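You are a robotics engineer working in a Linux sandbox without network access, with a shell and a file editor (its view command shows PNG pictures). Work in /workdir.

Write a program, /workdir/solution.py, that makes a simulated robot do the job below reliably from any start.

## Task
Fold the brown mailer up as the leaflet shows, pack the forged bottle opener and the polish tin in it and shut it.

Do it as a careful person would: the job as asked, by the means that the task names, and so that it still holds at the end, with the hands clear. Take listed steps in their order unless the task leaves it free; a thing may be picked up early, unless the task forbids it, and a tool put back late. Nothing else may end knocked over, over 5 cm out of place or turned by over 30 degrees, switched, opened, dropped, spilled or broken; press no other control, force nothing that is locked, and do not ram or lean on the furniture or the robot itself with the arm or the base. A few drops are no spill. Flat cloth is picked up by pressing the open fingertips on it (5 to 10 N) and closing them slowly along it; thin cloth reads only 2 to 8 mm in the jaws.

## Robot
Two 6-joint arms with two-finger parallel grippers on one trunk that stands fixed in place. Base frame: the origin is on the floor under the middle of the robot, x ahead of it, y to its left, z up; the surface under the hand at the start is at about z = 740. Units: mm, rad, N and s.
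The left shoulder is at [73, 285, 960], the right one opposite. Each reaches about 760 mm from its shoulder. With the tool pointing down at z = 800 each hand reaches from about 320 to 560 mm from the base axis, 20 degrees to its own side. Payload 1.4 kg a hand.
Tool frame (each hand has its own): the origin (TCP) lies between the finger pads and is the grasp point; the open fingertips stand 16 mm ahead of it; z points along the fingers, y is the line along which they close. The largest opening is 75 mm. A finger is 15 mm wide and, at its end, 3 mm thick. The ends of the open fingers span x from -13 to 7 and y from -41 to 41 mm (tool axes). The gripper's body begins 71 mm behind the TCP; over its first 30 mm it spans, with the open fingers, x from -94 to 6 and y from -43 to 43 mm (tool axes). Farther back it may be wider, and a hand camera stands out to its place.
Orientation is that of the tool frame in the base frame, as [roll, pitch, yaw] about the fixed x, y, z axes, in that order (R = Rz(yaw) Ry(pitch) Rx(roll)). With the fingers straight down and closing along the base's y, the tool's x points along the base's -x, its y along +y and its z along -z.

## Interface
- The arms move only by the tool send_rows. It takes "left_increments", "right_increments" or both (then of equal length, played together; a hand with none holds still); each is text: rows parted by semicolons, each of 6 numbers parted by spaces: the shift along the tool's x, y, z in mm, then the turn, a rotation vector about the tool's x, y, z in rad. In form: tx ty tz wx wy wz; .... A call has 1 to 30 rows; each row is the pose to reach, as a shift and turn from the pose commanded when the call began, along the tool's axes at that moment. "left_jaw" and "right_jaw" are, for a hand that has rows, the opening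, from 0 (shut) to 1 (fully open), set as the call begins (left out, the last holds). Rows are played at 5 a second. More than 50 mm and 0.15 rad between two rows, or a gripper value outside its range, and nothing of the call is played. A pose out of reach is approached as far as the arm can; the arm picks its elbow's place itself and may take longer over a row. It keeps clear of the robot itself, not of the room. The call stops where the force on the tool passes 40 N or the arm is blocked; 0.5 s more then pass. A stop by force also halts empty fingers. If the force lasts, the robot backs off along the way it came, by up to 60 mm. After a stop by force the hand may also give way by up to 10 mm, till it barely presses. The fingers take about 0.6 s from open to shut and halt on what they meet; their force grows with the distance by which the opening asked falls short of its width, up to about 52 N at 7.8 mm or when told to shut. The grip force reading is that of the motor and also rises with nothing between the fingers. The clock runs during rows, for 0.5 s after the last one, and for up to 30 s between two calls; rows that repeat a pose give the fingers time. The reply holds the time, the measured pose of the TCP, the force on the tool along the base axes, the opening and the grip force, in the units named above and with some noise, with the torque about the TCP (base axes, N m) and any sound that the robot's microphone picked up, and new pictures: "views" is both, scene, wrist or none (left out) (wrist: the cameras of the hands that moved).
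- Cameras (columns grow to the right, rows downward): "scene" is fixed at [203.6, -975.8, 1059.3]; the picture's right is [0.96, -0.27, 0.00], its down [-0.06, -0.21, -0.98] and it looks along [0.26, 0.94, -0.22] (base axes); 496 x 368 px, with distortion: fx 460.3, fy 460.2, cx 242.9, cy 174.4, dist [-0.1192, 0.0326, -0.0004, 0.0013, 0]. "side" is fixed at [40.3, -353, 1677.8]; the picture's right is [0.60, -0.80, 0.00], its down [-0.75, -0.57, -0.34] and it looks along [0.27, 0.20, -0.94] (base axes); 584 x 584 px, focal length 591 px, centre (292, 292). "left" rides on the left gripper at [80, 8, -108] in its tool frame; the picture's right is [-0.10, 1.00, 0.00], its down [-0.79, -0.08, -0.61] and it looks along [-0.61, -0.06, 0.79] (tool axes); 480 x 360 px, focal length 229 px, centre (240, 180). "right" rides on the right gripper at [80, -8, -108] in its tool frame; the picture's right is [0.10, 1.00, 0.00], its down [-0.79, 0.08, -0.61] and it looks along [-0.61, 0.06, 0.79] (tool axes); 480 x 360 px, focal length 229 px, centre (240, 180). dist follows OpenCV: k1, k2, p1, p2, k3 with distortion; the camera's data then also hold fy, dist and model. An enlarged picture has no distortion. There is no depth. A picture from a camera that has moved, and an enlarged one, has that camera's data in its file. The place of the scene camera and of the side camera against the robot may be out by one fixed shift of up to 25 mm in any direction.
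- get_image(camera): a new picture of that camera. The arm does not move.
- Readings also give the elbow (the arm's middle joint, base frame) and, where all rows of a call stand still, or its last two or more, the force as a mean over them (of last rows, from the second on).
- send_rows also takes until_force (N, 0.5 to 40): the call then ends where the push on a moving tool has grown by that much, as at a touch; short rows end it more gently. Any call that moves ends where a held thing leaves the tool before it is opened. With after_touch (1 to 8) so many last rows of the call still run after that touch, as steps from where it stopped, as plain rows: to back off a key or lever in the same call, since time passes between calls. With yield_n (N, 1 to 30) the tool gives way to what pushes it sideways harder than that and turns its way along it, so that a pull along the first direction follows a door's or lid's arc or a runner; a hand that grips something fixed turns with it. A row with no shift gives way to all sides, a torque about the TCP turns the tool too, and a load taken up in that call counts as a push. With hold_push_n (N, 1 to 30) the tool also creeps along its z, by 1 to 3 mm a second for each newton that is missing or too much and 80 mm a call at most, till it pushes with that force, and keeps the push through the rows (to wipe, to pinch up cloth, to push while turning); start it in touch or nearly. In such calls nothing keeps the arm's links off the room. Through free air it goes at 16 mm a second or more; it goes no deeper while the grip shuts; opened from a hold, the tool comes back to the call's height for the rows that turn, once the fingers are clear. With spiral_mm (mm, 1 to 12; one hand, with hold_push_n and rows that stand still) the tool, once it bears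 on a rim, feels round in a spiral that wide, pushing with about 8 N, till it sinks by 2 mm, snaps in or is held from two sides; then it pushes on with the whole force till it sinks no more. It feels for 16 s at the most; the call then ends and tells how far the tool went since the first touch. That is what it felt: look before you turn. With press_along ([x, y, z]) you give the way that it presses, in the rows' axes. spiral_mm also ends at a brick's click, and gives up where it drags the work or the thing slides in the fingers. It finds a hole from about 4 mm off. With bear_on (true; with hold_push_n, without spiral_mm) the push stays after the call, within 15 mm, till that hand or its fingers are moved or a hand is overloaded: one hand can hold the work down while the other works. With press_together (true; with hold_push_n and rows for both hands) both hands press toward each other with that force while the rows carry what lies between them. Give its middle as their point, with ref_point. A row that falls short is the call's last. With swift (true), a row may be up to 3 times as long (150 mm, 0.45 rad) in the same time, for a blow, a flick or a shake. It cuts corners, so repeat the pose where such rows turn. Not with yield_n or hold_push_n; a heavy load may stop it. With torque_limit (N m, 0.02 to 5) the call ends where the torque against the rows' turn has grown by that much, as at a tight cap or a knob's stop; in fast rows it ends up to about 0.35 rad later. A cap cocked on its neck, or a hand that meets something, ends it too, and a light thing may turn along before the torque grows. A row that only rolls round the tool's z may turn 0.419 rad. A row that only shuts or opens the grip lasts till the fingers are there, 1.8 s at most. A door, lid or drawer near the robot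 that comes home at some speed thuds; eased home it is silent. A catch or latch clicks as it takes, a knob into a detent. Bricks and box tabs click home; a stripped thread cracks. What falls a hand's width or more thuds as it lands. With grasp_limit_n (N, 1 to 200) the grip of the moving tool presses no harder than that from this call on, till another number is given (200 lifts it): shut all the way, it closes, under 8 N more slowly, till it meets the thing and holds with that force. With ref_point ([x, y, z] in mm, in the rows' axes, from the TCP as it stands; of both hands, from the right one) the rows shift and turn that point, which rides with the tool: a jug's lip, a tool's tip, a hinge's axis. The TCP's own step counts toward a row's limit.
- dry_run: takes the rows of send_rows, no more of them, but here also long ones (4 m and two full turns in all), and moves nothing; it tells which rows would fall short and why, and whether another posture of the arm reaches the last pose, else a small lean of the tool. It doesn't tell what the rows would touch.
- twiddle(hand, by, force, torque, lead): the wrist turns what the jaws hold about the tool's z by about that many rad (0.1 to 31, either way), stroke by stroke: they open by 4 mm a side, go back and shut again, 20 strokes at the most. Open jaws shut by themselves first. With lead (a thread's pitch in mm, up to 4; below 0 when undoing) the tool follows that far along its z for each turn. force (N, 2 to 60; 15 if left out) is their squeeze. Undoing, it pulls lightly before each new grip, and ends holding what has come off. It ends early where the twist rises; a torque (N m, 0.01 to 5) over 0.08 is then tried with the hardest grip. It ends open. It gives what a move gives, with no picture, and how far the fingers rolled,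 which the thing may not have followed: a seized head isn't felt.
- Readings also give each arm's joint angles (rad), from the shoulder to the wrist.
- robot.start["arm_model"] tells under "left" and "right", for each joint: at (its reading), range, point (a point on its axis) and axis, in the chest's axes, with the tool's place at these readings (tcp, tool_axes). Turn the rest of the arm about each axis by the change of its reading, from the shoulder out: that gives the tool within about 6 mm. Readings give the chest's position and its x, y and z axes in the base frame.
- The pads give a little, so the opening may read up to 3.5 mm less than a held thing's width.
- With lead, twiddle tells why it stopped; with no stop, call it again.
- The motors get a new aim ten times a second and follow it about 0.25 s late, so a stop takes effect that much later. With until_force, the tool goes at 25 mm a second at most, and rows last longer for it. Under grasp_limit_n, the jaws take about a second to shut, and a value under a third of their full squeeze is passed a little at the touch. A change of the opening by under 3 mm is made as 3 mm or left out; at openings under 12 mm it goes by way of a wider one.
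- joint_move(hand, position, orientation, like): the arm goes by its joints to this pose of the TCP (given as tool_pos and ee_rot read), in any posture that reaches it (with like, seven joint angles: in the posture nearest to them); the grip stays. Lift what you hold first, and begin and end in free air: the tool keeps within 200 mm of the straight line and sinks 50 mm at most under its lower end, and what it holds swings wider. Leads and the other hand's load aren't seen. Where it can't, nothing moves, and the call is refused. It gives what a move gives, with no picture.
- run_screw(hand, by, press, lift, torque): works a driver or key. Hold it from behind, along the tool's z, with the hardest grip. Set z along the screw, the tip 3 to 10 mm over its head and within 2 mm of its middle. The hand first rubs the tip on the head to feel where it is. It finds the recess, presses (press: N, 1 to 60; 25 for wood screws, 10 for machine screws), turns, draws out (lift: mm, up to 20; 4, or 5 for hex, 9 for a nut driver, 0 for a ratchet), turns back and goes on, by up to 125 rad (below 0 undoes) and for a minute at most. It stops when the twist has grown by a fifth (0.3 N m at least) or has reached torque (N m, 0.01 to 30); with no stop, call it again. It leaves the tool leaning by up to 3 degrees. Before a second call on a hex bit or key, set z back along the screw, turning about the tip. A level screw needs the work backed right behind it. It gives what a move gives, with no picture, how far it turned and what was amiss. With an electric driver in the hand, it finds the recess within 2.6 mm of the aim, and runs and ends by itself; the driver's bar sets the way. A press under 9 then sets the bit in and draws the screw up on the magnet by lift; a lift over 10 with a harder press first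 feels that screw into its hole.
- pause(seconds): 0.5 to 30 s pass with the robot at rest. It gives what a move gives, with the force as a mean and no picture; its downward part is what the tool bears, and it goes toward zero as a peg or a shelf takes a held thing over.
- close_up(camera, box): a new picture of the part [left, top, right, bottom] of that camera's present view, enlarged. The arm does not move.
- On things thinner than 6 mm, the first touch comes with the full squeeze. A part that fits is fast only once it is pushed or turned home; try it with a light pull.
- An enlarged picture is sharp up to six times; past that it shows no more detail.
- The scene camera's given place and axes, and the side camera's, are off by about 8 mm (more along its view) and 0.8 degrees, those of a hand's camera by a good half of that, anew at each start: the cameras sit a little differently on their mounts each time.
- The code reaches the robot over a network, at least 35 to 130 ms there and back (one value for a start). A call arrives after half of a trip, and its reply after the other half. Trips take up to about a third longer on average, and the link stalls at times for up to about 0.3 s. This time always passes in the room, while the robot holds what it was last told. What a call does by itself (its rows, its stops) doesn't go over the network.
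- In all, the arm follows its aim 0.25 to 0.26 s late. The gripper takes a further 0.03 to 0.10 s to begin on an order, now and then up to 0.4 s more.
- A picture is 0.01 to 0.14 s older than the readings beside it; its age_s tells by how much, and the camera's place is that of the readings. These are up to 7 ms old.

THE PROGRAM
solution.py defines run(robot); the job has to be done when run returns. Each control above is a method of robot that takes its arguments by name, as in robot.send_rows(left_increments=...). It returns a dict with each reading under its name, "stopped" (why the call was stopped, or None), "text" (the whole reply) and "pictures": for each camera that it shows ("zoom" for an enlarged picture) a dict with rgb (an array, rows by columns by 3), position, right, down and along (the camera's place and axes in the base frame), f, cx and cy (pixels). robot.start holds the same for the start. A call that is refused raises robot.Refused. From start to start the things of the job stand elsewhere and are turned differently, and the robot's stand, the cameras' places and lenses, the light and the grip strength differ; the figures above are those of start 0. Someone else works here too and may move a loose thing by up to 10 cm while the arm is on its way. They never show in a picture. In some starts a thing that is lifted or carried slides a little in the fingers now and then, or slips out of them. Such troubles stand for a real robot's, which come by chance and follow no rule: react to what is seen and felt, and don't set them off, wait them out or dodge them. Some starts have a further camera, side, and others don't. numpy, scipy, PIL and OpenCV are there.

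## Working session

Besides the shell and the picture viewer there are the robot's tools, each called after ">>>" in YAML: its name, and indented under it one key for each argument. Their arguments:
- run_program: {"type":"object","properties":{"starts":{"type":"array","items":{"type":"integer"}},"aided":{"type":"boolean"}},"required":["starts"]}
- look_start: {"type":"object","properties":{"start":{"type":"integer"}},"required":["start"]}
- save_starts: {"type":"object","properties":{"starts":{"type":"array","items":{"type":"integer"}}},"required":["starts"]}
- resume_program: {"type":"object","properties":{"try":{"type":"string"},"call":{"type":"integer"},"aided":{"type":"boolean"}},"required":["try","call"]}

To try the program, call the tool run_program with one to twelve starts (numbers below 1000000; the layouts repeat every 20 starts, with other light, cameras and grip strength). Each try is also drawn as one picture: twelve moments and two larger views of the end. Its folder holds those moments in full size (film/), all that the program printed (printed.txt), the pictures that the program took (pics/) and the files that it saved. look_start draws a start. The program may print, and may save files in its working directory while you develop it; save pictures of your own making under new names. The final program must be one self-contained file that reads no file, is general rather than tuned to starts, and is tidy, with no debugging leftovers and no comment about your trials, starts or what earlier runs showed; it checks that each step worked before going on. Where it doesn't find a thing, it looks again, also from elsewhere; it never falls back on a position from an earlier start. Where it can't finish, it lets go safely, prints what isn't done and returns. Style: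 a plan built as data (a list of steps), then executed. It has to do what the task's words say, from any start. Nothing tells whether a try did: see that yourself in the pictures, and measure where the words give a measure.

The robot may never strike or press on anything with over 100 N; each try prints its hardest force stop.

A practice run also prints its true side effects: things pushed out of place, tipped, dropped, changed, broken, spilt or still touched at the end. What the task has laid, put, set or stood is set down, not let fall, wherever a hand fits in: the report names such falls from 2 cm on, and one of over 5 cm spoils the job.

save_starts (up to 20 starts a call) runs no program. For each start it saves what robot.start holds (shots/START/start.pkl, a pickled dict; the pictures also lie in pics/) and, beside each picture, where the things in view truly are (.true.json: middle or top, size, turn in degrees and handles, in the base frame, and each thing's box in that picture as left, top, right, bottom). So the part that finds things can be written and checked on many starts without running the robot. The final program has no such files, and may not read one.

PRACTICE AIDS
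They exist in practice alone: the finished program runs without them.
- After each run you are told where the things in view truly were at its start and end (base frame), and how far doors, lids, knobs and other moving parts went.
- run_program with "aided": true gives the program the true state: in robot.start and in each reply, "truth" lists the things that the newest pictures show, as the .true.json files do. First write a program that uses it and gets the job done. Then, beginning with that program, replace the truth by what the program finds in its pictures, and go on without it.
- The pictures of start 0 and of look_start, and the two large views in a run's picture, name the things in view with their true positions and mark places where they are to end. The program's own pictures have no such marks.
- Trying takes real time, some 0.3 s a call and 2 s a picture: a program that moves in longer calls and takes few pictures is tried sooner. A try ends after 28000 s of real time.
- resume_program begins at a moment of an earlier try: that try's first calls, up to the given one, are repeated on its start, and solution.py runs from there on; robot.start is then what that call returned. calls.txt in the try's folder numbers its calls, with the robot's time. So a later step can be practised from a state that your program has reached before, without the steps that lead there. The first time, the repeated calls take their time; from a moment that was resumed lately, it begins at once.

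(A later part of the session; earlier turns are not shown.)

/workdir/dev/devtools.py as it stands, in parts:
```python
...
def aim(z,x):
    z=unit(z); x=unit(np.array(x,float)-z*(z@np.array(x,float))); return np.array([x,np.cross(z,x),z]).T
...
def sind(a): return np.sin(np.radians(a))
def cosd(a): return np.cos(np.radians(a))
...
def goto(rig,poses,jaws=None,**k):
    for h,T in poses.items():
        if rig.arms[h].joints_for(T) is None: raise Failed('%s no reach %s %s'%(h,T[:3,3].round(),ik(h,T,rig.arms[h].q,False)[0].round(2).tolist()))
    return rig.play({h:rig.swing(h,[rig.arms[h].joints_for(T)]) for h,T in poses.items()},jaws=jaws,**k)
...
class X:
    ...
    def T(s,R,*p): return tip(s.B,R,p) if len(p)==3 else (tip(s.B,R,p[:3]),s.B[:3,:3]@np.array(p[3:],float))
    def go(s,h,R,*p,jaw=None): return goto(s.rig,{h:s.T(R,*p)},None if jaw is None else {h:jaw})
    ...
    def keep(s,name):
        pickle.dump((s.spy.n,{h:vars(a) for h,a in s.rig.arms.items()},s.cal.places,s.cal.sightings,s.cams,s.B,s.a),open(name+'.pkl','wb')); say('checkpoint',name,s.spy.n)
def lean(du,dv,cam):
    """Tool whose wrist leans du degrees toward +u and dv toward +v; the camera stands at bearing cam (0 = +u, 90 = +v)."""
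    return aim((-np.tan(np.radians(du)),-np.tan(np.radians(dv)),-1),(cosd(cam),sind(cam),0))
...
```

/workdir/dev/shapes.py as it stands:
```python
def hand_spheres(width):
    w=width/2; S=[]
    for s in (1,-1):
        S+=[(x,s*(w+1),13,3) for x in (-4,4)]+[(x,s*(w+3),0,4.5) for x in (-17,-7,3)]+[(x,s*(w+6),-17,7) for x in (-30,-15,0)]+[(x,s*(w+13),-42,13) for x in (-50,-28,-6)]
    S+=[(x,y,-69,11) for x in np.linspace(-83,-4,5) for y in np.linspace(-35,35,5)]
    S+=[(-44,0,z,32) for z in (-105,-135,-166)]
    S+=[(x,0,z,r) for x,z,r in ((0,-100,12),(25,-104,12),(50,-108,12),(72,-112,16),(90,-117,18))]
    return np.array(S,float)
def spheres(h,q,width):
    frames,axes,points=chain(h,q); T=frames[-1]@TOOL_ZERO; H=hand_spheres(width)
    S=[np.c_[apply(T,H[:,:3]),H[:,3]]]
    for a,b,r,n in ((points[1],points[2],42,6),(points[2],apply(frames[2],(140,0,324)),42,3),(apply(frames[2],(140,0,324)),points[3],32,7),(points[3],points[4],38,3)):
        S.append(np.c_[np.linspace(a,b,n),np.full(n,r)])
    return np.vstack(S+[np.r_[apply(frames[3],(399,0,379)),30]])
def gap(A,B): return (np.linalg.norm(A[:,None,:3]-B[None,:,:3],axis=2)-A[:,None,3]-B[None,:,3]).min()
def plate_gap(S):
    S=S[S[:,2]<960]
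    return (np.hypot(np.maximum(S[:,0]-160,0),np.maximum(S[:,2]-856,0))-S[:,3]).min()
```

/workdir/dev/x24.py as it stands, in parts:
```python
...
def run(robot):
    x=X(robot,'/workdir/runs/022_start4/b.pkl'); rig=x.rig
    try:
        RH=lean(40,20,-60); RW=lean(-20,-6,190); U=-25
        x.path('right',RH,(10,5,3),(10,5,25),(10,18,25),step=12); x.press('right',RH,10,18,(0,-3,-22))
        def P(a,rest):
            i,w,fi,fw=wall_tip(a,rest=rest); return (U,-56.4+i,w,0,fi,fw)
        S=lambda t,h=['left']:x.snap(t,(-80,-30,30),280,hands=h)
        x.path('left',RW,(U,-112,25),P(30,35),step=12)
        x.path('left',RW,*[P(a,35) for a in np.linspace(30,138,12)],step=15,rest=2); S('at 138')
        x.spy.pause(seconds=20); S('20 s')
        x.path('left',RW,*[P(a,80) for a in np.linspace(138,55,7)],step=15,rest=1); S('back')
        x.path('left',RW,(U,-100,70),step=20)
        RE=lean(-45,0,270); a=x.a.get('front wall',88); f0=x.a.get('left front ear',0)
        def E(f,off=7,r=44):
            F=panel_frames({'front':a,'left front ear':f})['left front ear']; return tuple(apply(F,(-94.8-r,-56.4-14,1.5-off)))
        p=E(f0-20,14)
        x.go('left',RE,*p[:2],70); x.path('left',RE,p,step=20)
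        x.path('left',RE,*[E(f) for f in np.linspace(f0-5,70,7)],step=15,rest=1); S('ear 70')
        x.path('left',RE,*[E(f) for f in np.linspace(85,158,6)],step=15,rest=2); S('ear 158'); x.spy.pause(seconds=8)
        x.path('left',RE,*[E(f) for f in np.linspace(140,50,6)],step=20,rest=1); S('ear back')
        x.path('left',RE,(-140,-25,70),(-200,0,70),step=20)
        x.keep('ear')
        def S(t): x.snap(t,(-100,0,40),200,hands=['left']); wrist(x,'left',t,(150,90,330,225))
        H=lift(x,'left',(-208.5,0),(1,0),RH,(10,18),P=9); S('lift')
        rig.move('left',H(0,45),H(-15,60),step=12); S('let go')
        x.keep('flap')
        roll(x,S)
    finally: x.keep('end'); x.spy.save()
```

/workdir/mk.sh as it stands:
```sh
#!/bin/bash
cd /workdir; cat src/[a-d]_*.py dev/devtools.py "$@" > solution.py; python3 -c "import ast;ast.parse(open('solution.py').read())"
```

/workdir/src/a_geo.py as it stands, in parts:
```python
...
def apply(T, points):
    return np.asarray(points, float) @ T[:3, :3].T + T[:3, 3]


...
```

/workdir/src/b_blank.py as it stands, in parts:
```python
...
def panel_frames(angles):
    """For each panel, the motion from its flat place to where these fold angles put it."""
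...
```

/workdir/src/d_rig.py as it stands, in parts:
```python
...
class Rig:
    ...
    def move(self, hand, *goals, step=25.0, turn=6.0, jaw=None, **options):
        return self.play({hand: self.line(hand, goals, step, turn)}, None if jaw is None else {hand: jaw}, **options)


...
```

View /workdir/w/o.png

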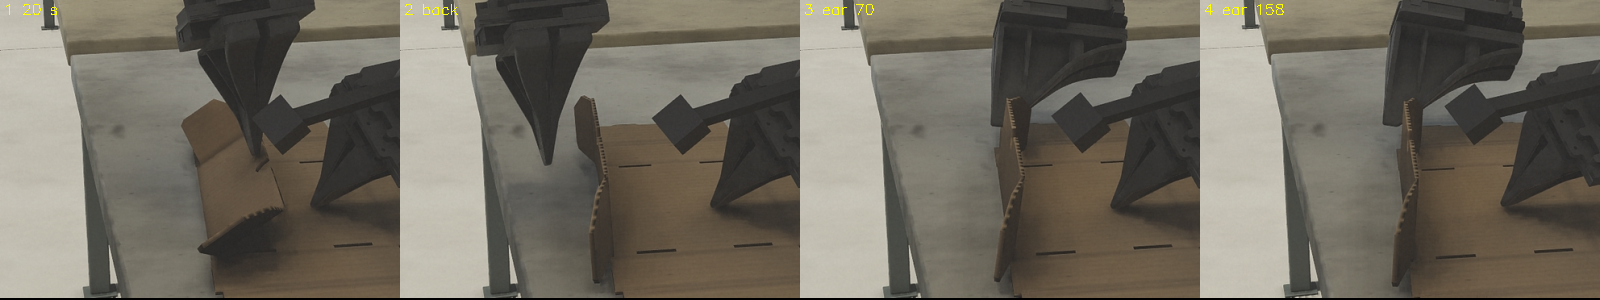

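```bash
cd /workdir; cat >> dev/devtools.py <<'E'
def slant(tilt,az,cam):
    """Tool whose wrist leans tilt degrees toward bearing az, camera toward bearing cam."""
    return aim((-sind(tilt)*cosd(az),-sind(tilt)*sind(az),-cosd(tilt)),(cosd(cam),sind(cam),0))
def ear(x,wall,S,top=158,hold=8):
    rig=x.rig; a=x.a.get(wall+' wall',85); f0=x.a.get('left %s ear'%wall,0); sv=-1 if wall=='front' else 1
    def E(f,off=6,r=44,up=0):
        F=panel_frames({wall:a,'left %s ear'%wall:f})['left %s ear'%wall]; p=apply(F,(-94.8-r,sv*(56.4+12),1.5-off))+(0,0,up)
        az=np.interp(f,(0,100),(240,180)) if wall=='front' else np.interp(f,(40,150),(180,240))
        return x.T(slant(45,az,az+90),*p)
    goto(rig,{'left':E(f0-12,12,up=60)},{'left':0}); rig.move('left',E(f0-12,12),step=20)
    rig.move('left',*[E(f) for f in np.linspace(f0,70,7)],step=15); S('ear 70')
    rig.move('left',*[E(f) for f in np.linspace(85,top,6)],step=15,rest=2); S('ear top'); x.spy.pause(seconds=hold)
    rig.move('left',*[E(f) for f in np.linspace(140,50,6)],step=20); S('ear back')
    rig.move('left',E(50,20,up=60),step=20)
E
python3 - <<'E'
s=open('/workdir/dev/x24.py').read()
a=s.index("        RE=lean(-45"); b=s.index("        x.keep('ear')")
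s=s[:a]+"        x.keep('wall'); ear(x,'front',S)\n        x.go('left',lean(-9,0,270),-200,0,70)\n"+s[b:]
open('/workdir/dev/x24.py','w').write(s)
E
./mk.sh dev/x24.py; python3 dev/mock.py 044 0
```

```text
call 4 {'arms': 24} {'left': array([334.,  -7., 781.])}
call 7 {'plate left': -18} {'left': array([265., 104., 807.])}
call 8 {'plate left': -18} {'left': array([261., 106., 746.])}
call 9 {'plate left': -18} {'left': array([305.,  87., 797.])}
ok 50 calls 101 s
```

```bash
cd /workdir; ls; ls src dev w | head -120; wc -l src/*.py dev/devtools.py dev/x24.py; cat mk.sh
```

```text
dev
mk.sh
pics
runs
sheet.py
shots
solution.py
src
start0
w
dev:
base0.py
devtools.py
e1.py
e2.py
e3.py
e4.py
e5.py
mock.py
shapes.py
x1.py
x10.py
x11.py
x12.py
x13.py
x14.py
x15.py
x16.py
x17.py
x18.py
x19.py
x2.py
x20.py
x21.py
x22.py
x23.py
x24.py
x3.py
x4.py
x5.py
x6.py
x7.py
x8.py
x9.py

src:
a_geo.py
b_blank.py
c_vision.py
d_rig.py

w:
dry.py
dry2.py
dry3.py
fit.py
flat.py
grip.py
kin.py
kp.py
lay.py
look.py
m_scene0.png
m_scene1.png
m_side0.png
m_side1.png
model.py
model2.py
o.png
outline.py
rect.png
rect_s.png
s0_left.png
s0_right.png
s0_scene.png
s0_side.png
s1.py
scan.py
trace.py
z_b.png
z_b1.png
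z_b2.png
z_b3.png
z_b4.png
z_blank.png
z_l.png
z_l1.png
z_l2.png
z_l3.png
z_leaf.png
z_op.png
z_tin.png
  160 src/a_geo.py
  101 src/b_blank.py
  142 src/c_vision.py
  194 src/d_rig.py
  137 dev/devtools.py
   41 dev/x24.py
  775 total
#!/bin/bash
cd /workdir; cat src/[a-d]_*.py dev/devtools.py "$@" > solution.py; python3 -c "import ast;ast.parse(open('solution.py').read())"
```

```bash
cd /workdir; cat src/a_geo.py src/b_blank.py
```

```text
import re

import cv2
import numpy as np
from scipy.optimize import least_squares
from scipy.spatial.transform import Rotation

TABLE_Z = 740.0
TIP = 16.0
HANDS = ('left', 'right')
SIDE = {'left': 1, 'right': -1}
OTHER = {'left': 'right', 'right': 'left'}


class Failed(Exception):
    """A step that could not be done."""


# ---------------------------------------------------------------- poses

def rod(axis, angle):
    """Rotation matrix about a unit axis."""
    x, y, z = axis
    k = np.array([[0, -z, y], [z, 0, -x], [-y, x, 0]], float)
    return np.eye(3) + np.sin(angle) * k + (1 - np.cos(angle)) * k @ k


def rotv(v):
    angle = np.linalg.norm(v)
    return rod(np.asarray(v) / angle, angle) if angle > 1e-12 else np.eye(3)


def logr(R):
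    v = np.array([R[2, 1] - R[1, 2], R[0, 2] - R[2, 0], R[1, 0] - R[0, 1]]) / 2
    s, c = np.linalg.norm(v), (np.trace(R) - 1) / 2
    if c < -0.99:
        return Rotation.from_matrix(R).as_rotvec()
    return v * (np.arctan2(s, c) / s) if s > 1e-12 else v


def rx(deg):
    return rod((1, 0, 0), np.radians(deg))


def ry(deg):
    return rod((0, 1, 0), np.radians(deg))


def rz(deg):
    return rod((0, 0, 1), np.radians(deg))


def pose(R=np.eye(3), p=(0, 0, 0)):
    T = np.eye(4)
    T[:3, :3], T[:3, 3] = R, p
    return T


def shift(x=0.0, y=0.0, z=0.0):
    return pose(p=(x, y, z))


def inv(T):
    return pose(T[:3, :3].T, -T[:3, :3].T @ T[:3, 3])


def apply(T, points):
    return np.asarray(points, float) @ T[:3, :3].T + T[:3, 3]


def nudge(x):
    """Small motion: three shifts in mm, three turns in mm at a lever of 200 mm."""
    return pose(rotv(np.asarray(x[3:]) / 200), x[:3])


def twist(T):
    """Inverse of nudge."""
    return np.r_[T[:3, 3], 200 * logr(T[:3, :3])]


def between(A, B, s):
    return pose(A[:3, :3] @ rotv(s * logr(A[:3, :3].T @ B[:3, :3])), A[:3, 3] * (1 - s) + B[:3, 3] * s)


def on_table(x, y, yaw):
    return pose(rz(yaw), (x, y, TABLE_Z))


def place_of(T):
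    """Inverse of on_table."""
    return np.array([T[0, 3], T[1, 3], np.degrees(np.arctan2(T[1, 0], T[0, 0]))])


def wrap(deg, period=360):
    return (deg + period / 2) % period - period / 2


DOWN = np.diag([-1.0, 1.0, -1.0])


# ---------------------------------------------------------------- arm kinematics

JOINT_POINTS = np.array([[60, 0, 0], [80, 0, 0], [80, 0, 264], [325, 0, 324], [399, 0, 324], [399, 0, 324]], float)
JOINT_ZERO = np.array([0, 0, np.pi / 2, 0, np.pi / 2, 0])
JOINT_LOW = np.array([-2.583, -1.536, 0.035, -1.536, 0.035, -2.059])
JOINT_HIGH = np.array([3.019, 2.059, 3.054, 1.536, 3.107, 2.059])
JOINT_AXES = {h: np.array([[0, 0, -s], [0, 1, 0], [0, 1, 0], [0, 1, 0], [0, 0, s], [-s, 0, 0]], float)
              for h, s in SIDE.items()}
TOOL_ZERO = pose(ry(90), (565.3, 0, 280))
LINK_MASSES = [(1, (80, 0, 132), 1.3), (2, (200, 0, 310), 1.0), (3, (375, 0, 340), 0.45),
               (4, (410, 0, 324), 0.4), (5, (470, 0, 310), 0.75)]


def chain(hand, q):
    """Link frames, joint axes and joint points of an arm."""
    R, p = np.eye(3), np.array([0, 300.0 * SIDE[hand], 960])
    frames, axes, points = [], [], []
    for axis, point, angle in zip(JOINT_AXES[hand], JOINT_POINTS, q - JOINT_ZERO):
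        axes.append(R @ axis)
        points.append(R @ point + p)
        R = R @ rod(axis, angle)
        p = points[-1] - R @ point
        frames.append(pose(R, p))
    return frames, np.array(axes), np.array(points)


def fk(hand, q):
    return chain(hand, q)[0][-1] @ TOOL_ZERO


def ik(hand, T, q=(0.3, 0.7, 1.3, 1.0, 1.57, 0.0), limited=True):
    """Joint angles near q for a tool pose, and how far they fall short of it."""
    q = np.array(q, float)
    for _ in range(40):
        frames, axes, points = chain(hand, q)
        M = frames[-1] @ TOOL_ZERO
        e = np.r_[T[:3, 3] - M[:3, 3], 200 * logr(T[:3, :3] @ M[:3, :3].T)]
        if np.abs(e).max() < 0.02:
            break
        J = np.vstack([np.cross(axes, M[:3, 3] - points).T, 200 * axes.T])
        step = np.linalg.solve(J.T @ J + 25 * np.eye(6), J.T @ e)
        q = q + step * min(1, 0.5 / np.abs(step).max())
        if limited:
            q = np.clip(q, JOINT_LOW, JOINT_HIGH)
    return q, np.linalg.norm(e)


def joint_room(q):
    return np.minimum(q - JOINT_LOW, JOINT_HIGH - q).min()


def gravity_torques(hand, q):
    frames, axes, points = chain(hand, q)
    torque = np.zeros(6)
    for j, centre, mass in LINK_MASSES:
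        arm = apply(frames[j], centre) - points[:j + 1]
        torque[:j + 1] += 0.00981 * mass * (arm[:, 0] * axes[:j + 1, 1] - arm[:, 1] * axes[:j + 1, 0])
    return torque


# ---------------------------------------------------------------- the mailer
# Its frame lies on the table under the middle of the floor panel: u to the right, v toward the lid, w up.

CARD = 3.0
FLOOR_U, FLOOR_V, WALL_H = 98.2, 56.4, 53.0
EAR_U, RIM_U, INNER_U, SIDE_END = 94.8, 151.2, 158.0, 208.5
LID_V, TUCK_V, TUCK_END, WING_U = 109.4, 219.0, 265.2, 87.0
SLOTS = [(u * 91.6, v * 29.5) for u in (-1, 1) for v in (-1, 1)]


def mirrored(half):
    return half + [(-u, v) for u, v in reversed(half)]


def build_panels():
    """name: (parent, point on the hinge, hinge axis, outline when flat)."""
    ear = [(EAR_U, 59.6), (143.7, 59.8), (147.3, 63.5), (147.3, 90.3), (122, 105), (EAR_U, 106.8)]
    wing = [(WING_U, 111.5), (94.3, 113.4), (99, 116), (107, 122.3), (116, 133.2), (124.7, 147.8),
            (130.6, 157.6), (130.6, 196), (WING_U, 212)]
    inner = [(INNER_U, -53), (SIDE_END, -50.4), (SIDE_END, -41), (211, -39), (211, -21), (SIDE_END, -19)]
    inner += [(u, -v) for u, v in reversed(inner)]
    front = [(0, -98.2), (4, -99), (7.5, -101), (10, -104.3), (11.5, -109), (EAR_U, -109), (EAR_U, -FLOOR_V)]
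    tuck = [(82, TUCK_V), (82, 244), (80.3, 251.4), (76, 258.3), (68.7, 263.2), (60.4, TUCK_END)]
    panels = {
        'floor': (None, (0, 0), (1, 0), mirrored([(FLOOR_U, -FLOOR_V), (FLOOR_U, FLOOR_V)])),
        'front': ('floor', (0, -FLOOR_V), (-1, 0), mirrored(front)[:-1]),
        'back': ('floor', (0, FLOOR_V), (1, 0), mirrored([(EAR_U, FLOOR_V), (EAR_U, LID_V)])),
        'lid': ('back', (0, LID_V), (1, 0), mirrored([(WING_U, LID_V), (WING_U, TUCK_V)])),
        'tuck': ('lid', (0, TUCK_V), (1, 0), mirrored(tuck))}
    for hand in HANDS:
        s = -SIDE[hand]
        for name, parent, u0, outline in (
                ('front ear', 'front', EAR_U, [(u, -v) for u, v in ear]),
                ('back ear', 'back', EAR_U, ear),
                ('wing', 'lid', WING_U, wing),
                ('outer', 'floor', FLOOR_U, [(FLOOR_U, -57.7), (RIM_U, -57.7), (RIM_U, 57.7), (FLOOR_U, 57.7)]),
                ('rim', hand + ' outer', RIM_U, [(RIM_U, -53.3), (INNER_U, -53), (INNER_U, 53), (RIM_U, 53.3)]),
                ('inner', hand + ' rim', INNER_U, inner)):
            panels[hand + ' ' + name] = (parent, (s * u0, 0), (0, -s), [(s * u, v) for u, v in outline])
    return panels


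PANELS = build_panels()


def panel_frames(angles):
    """For each panel, the motion from its flat place to where these fold angles put it."""
    frames = {}
    for name, (parent, point, axis, _) in PANELS.items():
        R, p = rod((*axis, 0), np.radians(angles.get(name, 0.0))), np.array([*point, CARD / 2])
        frames[name] = (frames[parent] if parent else np.eye(4)) @ pose(R, p - R @ p)
    return frames


def inside(outline, u, v):
    """Which of the points lie within the outline."""
    hit = np.zeros(np.shape(u), bool)
    for (u0, v0), (u1, v1) in zip(outline, outline[1:] + outline[:1]):
        if v0 != v1:
            hit ^= ((v0 > v) != (v1 > v)) & (u < u0 + (v - v0) * (u1 - u0) / (v1 - v0))
    return hit


def on_blank(u, v):
    return np.any([inside(panel[3], u, v) for panel in PANELS.values()], axis=0)


def edge_samples(outline, step):
    """Points along an outline, with their outward normals."""
    corners = np.array(outline, float)
    ends = np.roll(corners, -1, axis=0)
    turn = np.sign(np.sum(corners[:, 0] * ends[:, 1] - corners[:, 1] * ends[:, 0]))
    points, normals = [], []
    for a, b in zip(corners, ends):
        length = np.linalg.norm(b - a)
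        if length > 4.5:
            t, n = (b - a) / length, max(1, int((length - 3) / step))
            points += [a + t * (1.5 + (i + 0.5) / n * (length - 3)) for i in range(n)]
            normals += [turn * np.array([t[1], -t[0]])] * n
    return np.array(points), np.array(normals)


def slot_outline(u, v):
    return [(u - 2.4, v - 11.6), (u + 2.4, v - 11.6), (u + 2.4, v + 11.6), (u - 2.4, v + 11.6)]


def flat_edges():
    """Where the flat blank borders on the table."""
    points, normals = (np.vstack(a) for a in zip(*(edge_samples(p[3], 4) for p in PANELS.values())))
    free = ~on_blank(*(points + 2 * normals).T) & ~on_blank(*(points + 6 * normals).T)
    points, normals = [points[free]], [normals[free]]
    for slot in SLOTS:
        p, n = edge_samples(slot_outline(*slot), 4)
        points.append(p)
        normals.append(-n)
    return (np.pad(np.vstack(a), ((0, 0), (0, 1))) for a in (points, normals))


FLAT_POINTS, FLAT_NORMALS = flat_edges()
```

```bash
cd /workdir; cat src/d_rig.py
```

```text
# ---------------------------------------------------------------- the robot

class Arm:
    """One arm: what it reads, what it was told, and how the true arm differs from its readings."""

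    SAG = np.array([0, 0.03, 0.13, 0.4, 0.6, 0.6])
    STIFFNESS = np.array([240, 280, 240, 20, 15, 13.0])
    # Expected sizes: camera mount (6), joint offsets in degrees (6), further sag in degrees per N m (6), foot (6).
    SPREAD = np.array([5, 5, 5, 1.5, 1.5, 1.5, 1, 1, 1, 4, 2, 2, 0.01, 0.03, 0.05, 0.12, 0.3, 0.5, 12, 12, 8, 3, 3, 0.1])

    def __init__(self, hand):
        self.hand = hand
        self.errors = np.zeros(24)
        self.q = self.read = self.told = self.aim = self.width = self.force = None
        self.load = np.zeros(3)

    def let_be(self):
        """After a stop, the command is what the arm reads."""
        self.told, self.aim, self.load = self.read, self.q, np.zeros(3)

    def update(self, reply):
        h = self.hand
        self.read = pose(Rotation.from_euler('xyz', reply[h + '_ee_rot']).as_matrix(), reply[h + '_tool_pos'])
        self.q = np.delete(reply[h + '_joint angles'], 2)
        self.width = reply[h + '_width']
        self.force = np.array(reply.get(h + '_mean force', reply[h + '_contact_force']))

    def bend(self, torques, errors):
        return np.radians(errors[6:12] + (self.SAG + errors[12:18]) * torques)

    def foot(self, errors):
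        at = shift(60, 300 * SIDE[self.hand], 920)
        return at @ nudge(errors[18:]) @ inv(at)

    def tool(self, q=None, errors=None, torques=None):
        """True pose of the tool at these readings."""
        q = self.q if q is None else q
        errors = self.errors if errors is None else errors
        torques = gravity_torques(self.hand, q) if torques is None else torques
        return self.foot(errors) @ fk(self.hand, q + self.bend(torques, errors))

    def camera(self, q=None, errors=None, torques=None):
        errors = self.errors if errors is None else errors
        return self.tool(q, errors, torques) @ camera_mount(self.hand) @ nudge(errors[:6])

    def joints_for(self, T, near=None):
        """The readings at which the tool truly is at T, or None."""
        near = self.q if near is None else near
        true, short = ik(self.hand, inv(self.foot(self.errors)) @ T, near, limited=False)
        q = true - self.bend(gravity_torques(self.hand, true), self.errors)
        return q if short < 0.3 and joint_room(q) > 0.015 else None

    def levers(self, q):
        """Joint torques in N m for each newton at the fingertips."""
        frames, axes, points = chain(self.hand, q)
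        return np.cross(axes, apply(frames[-1] @ TOOL_ZERO, (0, 0, TIP)) - points) / 1000

    def straining(self, q, load):
        """The command under which the soft arm stays at q while its fingertips push with this force."""
        return q + (1 / self.STIFFNESS + np.radians(self.SAG)) * (self.levers(q) @ load)

    def strain(self):
        return self.STIFFNESS * (ik(self.hand, self.told, self.q)[0] - self.q)

    def push(self):
        """The force with which the fingertips push, from how far the joints trail their command."""
        weights = np.array([0.2, 0.2, 0.2, 1, 1, 1])
        return np.linalg.lstsq(self.levers(self.q) * weights[:, None], self.strain() * weights, rcond=None)[0]

    def fingertip(self):
        torques = gravity_torques(self.hand, self.q) - self.levers(self.q) @ self.push()
        return apply(self.tool(torques=torques), (0, 0, TIP))


class Rig:
    """Moves the two arms by true poses and takes pictures."""

    def __init__(self, robot):
        self.robot = robot
        self.arms = {hand: Arm(hand) for hand in HANDS}
        self.take(robot.start)
        for arm in self.arms.values():
            arm.let_be()

    def take(self, reply):
        self.reply = reply
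        for arm in self.arms.values():
            arm.update(reply)
        return reply

    def views(self):
        """The hand cameras' pictures of the last reply."""
        pictures = self.reply.get('pictures') or {}
        return [View(h, self.arms[h].q, self.arms[h].width, pictures[h]) for h in HANDS if h in pictures]

    def look(self, hand):
        self.take(self.robot.get_image(camera=hand))
        return self.views()[0]

    def line(self, hand, goals, step=25.0, turn=6.0):
        """Rows that take the tool on straight lines through these goals: true poses, or poses with a push."""
        arm = self.arms[hand]
        q, load = arm.aim, arm.load
        rows, last = [], arm.tool(q)
        for goal in goals:
            T, push = goal if isinstance(goal, tuple) else (goal, np.zeros(3))
            move = inv(last) @ T
            n = max(1, int(0.99 + max(np.linalg.norm(move[:3, 3]) / step, np.linalg.norm(push - load) / 5,
                                      np.degrees(np.linalg.norm(logr(move[:3, :3]))) / turn)))
            for s in np.arange(1, n + 1) / n:
                q = arm.joints_for(between(last, T, s), q)
                if q is None:
                    raise Failed(f'the {hand} hand does not reach {T[:3, 3].round()}')
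                rows.append((q, load + (push - load) * s))
            last, load = T, push
        return rows

    def swing(self, hand, goals):
        """Rows that take the arm through these postures."""
        rows, last = [], self.arms[hand].aim
        for q in goals:
            fine = [fk(hand, last + (q - last) * s) for s in np.linspace(0, 1, 9)]
            moves = [inv(a) @ b for a, b in zip(fine, fine[1:])]
            n = int(8 * max(max(np.linalg.norm(m[:3, 3]) / 36, np.linalg.norm(logr(m[:3, :3])) / 0.12) for m in moves)) + 1
            rows += [(last + (q - last) * (i + 1) / n, np.zeros(3)) for i in range(n)]
            last = q
        return rows

    def play(self, rows, jaws=None, rest=1, look=False, **options):
        """Plays rows for one hand or both; tells whether they ran to their end."""
        n = max(map(len, rows.values())) + rest
        rows = {h: r + r[-1:] * (n - len(r)) for h, r in rows.items()}
        for first in range(0, n, 30):
            call = dict(options)
            for hand in rows:
                arm, part = self.arms[hand], rows[hand][first:first + 30]
                poses = [fk(hand, arm.straining(*row)) for row in part]
                call[hand + '_increments'] = '; '.join(
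                    '%.3f %.3f %.3f %.5f %.5f %.5f' % (*T[:3, 3], *logr(T[:3, :3])) for T in inv(arm.told) @ poses)
                if jaws and hand in jaws and first == 0:
                    call[hand + '_jaw'] = min(1.0, jaws[hand] / 75)
                arm.told, (arm.aim, arm.load) = poses[-1], part[-1]
            if look and first + 30 >= n:
                call['views'] = 'wrist'
            reply = self.take(self.robot.send_rows(**call))
            if reply['stopped'] or 'out of reach' in reply['text']:
                for hand in rows:
                    self.arms[hand].let_be()
                return False
        return True

    def move(self, hand, *goals, step=25.0, turn=6.0, jaw=None, **options):
        return self.play({hand: self.line(hand, goals, step, turn)}, None if jaw is None else {hand: jaw}, **options)


class Calibration:
    """Finds each arm's errors from its camera's views of the flat blank."""

    def __init__(self, arms):
        self.arms = arms
        self.places = []
        self.sightings = []

    def add(self, view, camera, weight):
        self.sightings.append((view.hand, view.q, gravity_torques(view.hand, view.q), len(self.places) - 1,
                               inv(camera), weight))

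    def misfits(self, hand, errors, places):
        arm, blanks = self.arms[hand], [inv(on_table(*p)) for p in places]
        return [weight @ twist(seen @ blanks[k] @ arm.camera(q, errors, torques))
                for h, q, torques, k, seen, weight in self.sightings if h == hand]

    def solve(self):
        """Gauss-Newton steps on both arms' errors and the blank's places; views that fit badly count less."""
        for _ in range(4):
            x = np.r_[self.arms['left'].errors, self.arms['right'].errors, np.ravel(self.places)]
            spread = np.r_[Arm.SPREAD, Arm.SPREAD, np.full(len(x) - 48, 1e3)]
            A, b = [np.diag(1 / spread)], [np.r_[-x[:48] / spread[:48], np.zeros(len(x) - 48)]]
            for i, hand in enumerate(HANDS):
                def misfit(y):
                    return np.ravel(self.misfits(hand, y[24 * i:24 * i + 24], y[48:].reshape(-1, 3)))
                r = misfit(x)
                J = np.zeros((len(r), len(x)))
                for k in [*range(24 * i, 24 * i + 24), *range(48, len(x))]:
                    J[:, k] = (misfit(x + 0.01 * np.eye(len(x))[k]) - r) / 0.01
                size = np.linalg.norm(r.reshape(-1, 6), axis=1)
                trust = np.repeat(1 / np.sqrt(1 + (size / max(6, 2 * np.median(np.r_[size, 0]))) ** 2), 6)
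                A.append(J * trust[:, None])
                b.append(-r * trust)
            x += np.linalg.lstsq(np.vstack(A), np.concatenate(b), rcond=None)[0]
            self.arms['left'].errors, self.arms['right'].errors = x[:24], x[24:48]
            self.places = list(x[48:].reshape(-1, 3))
```

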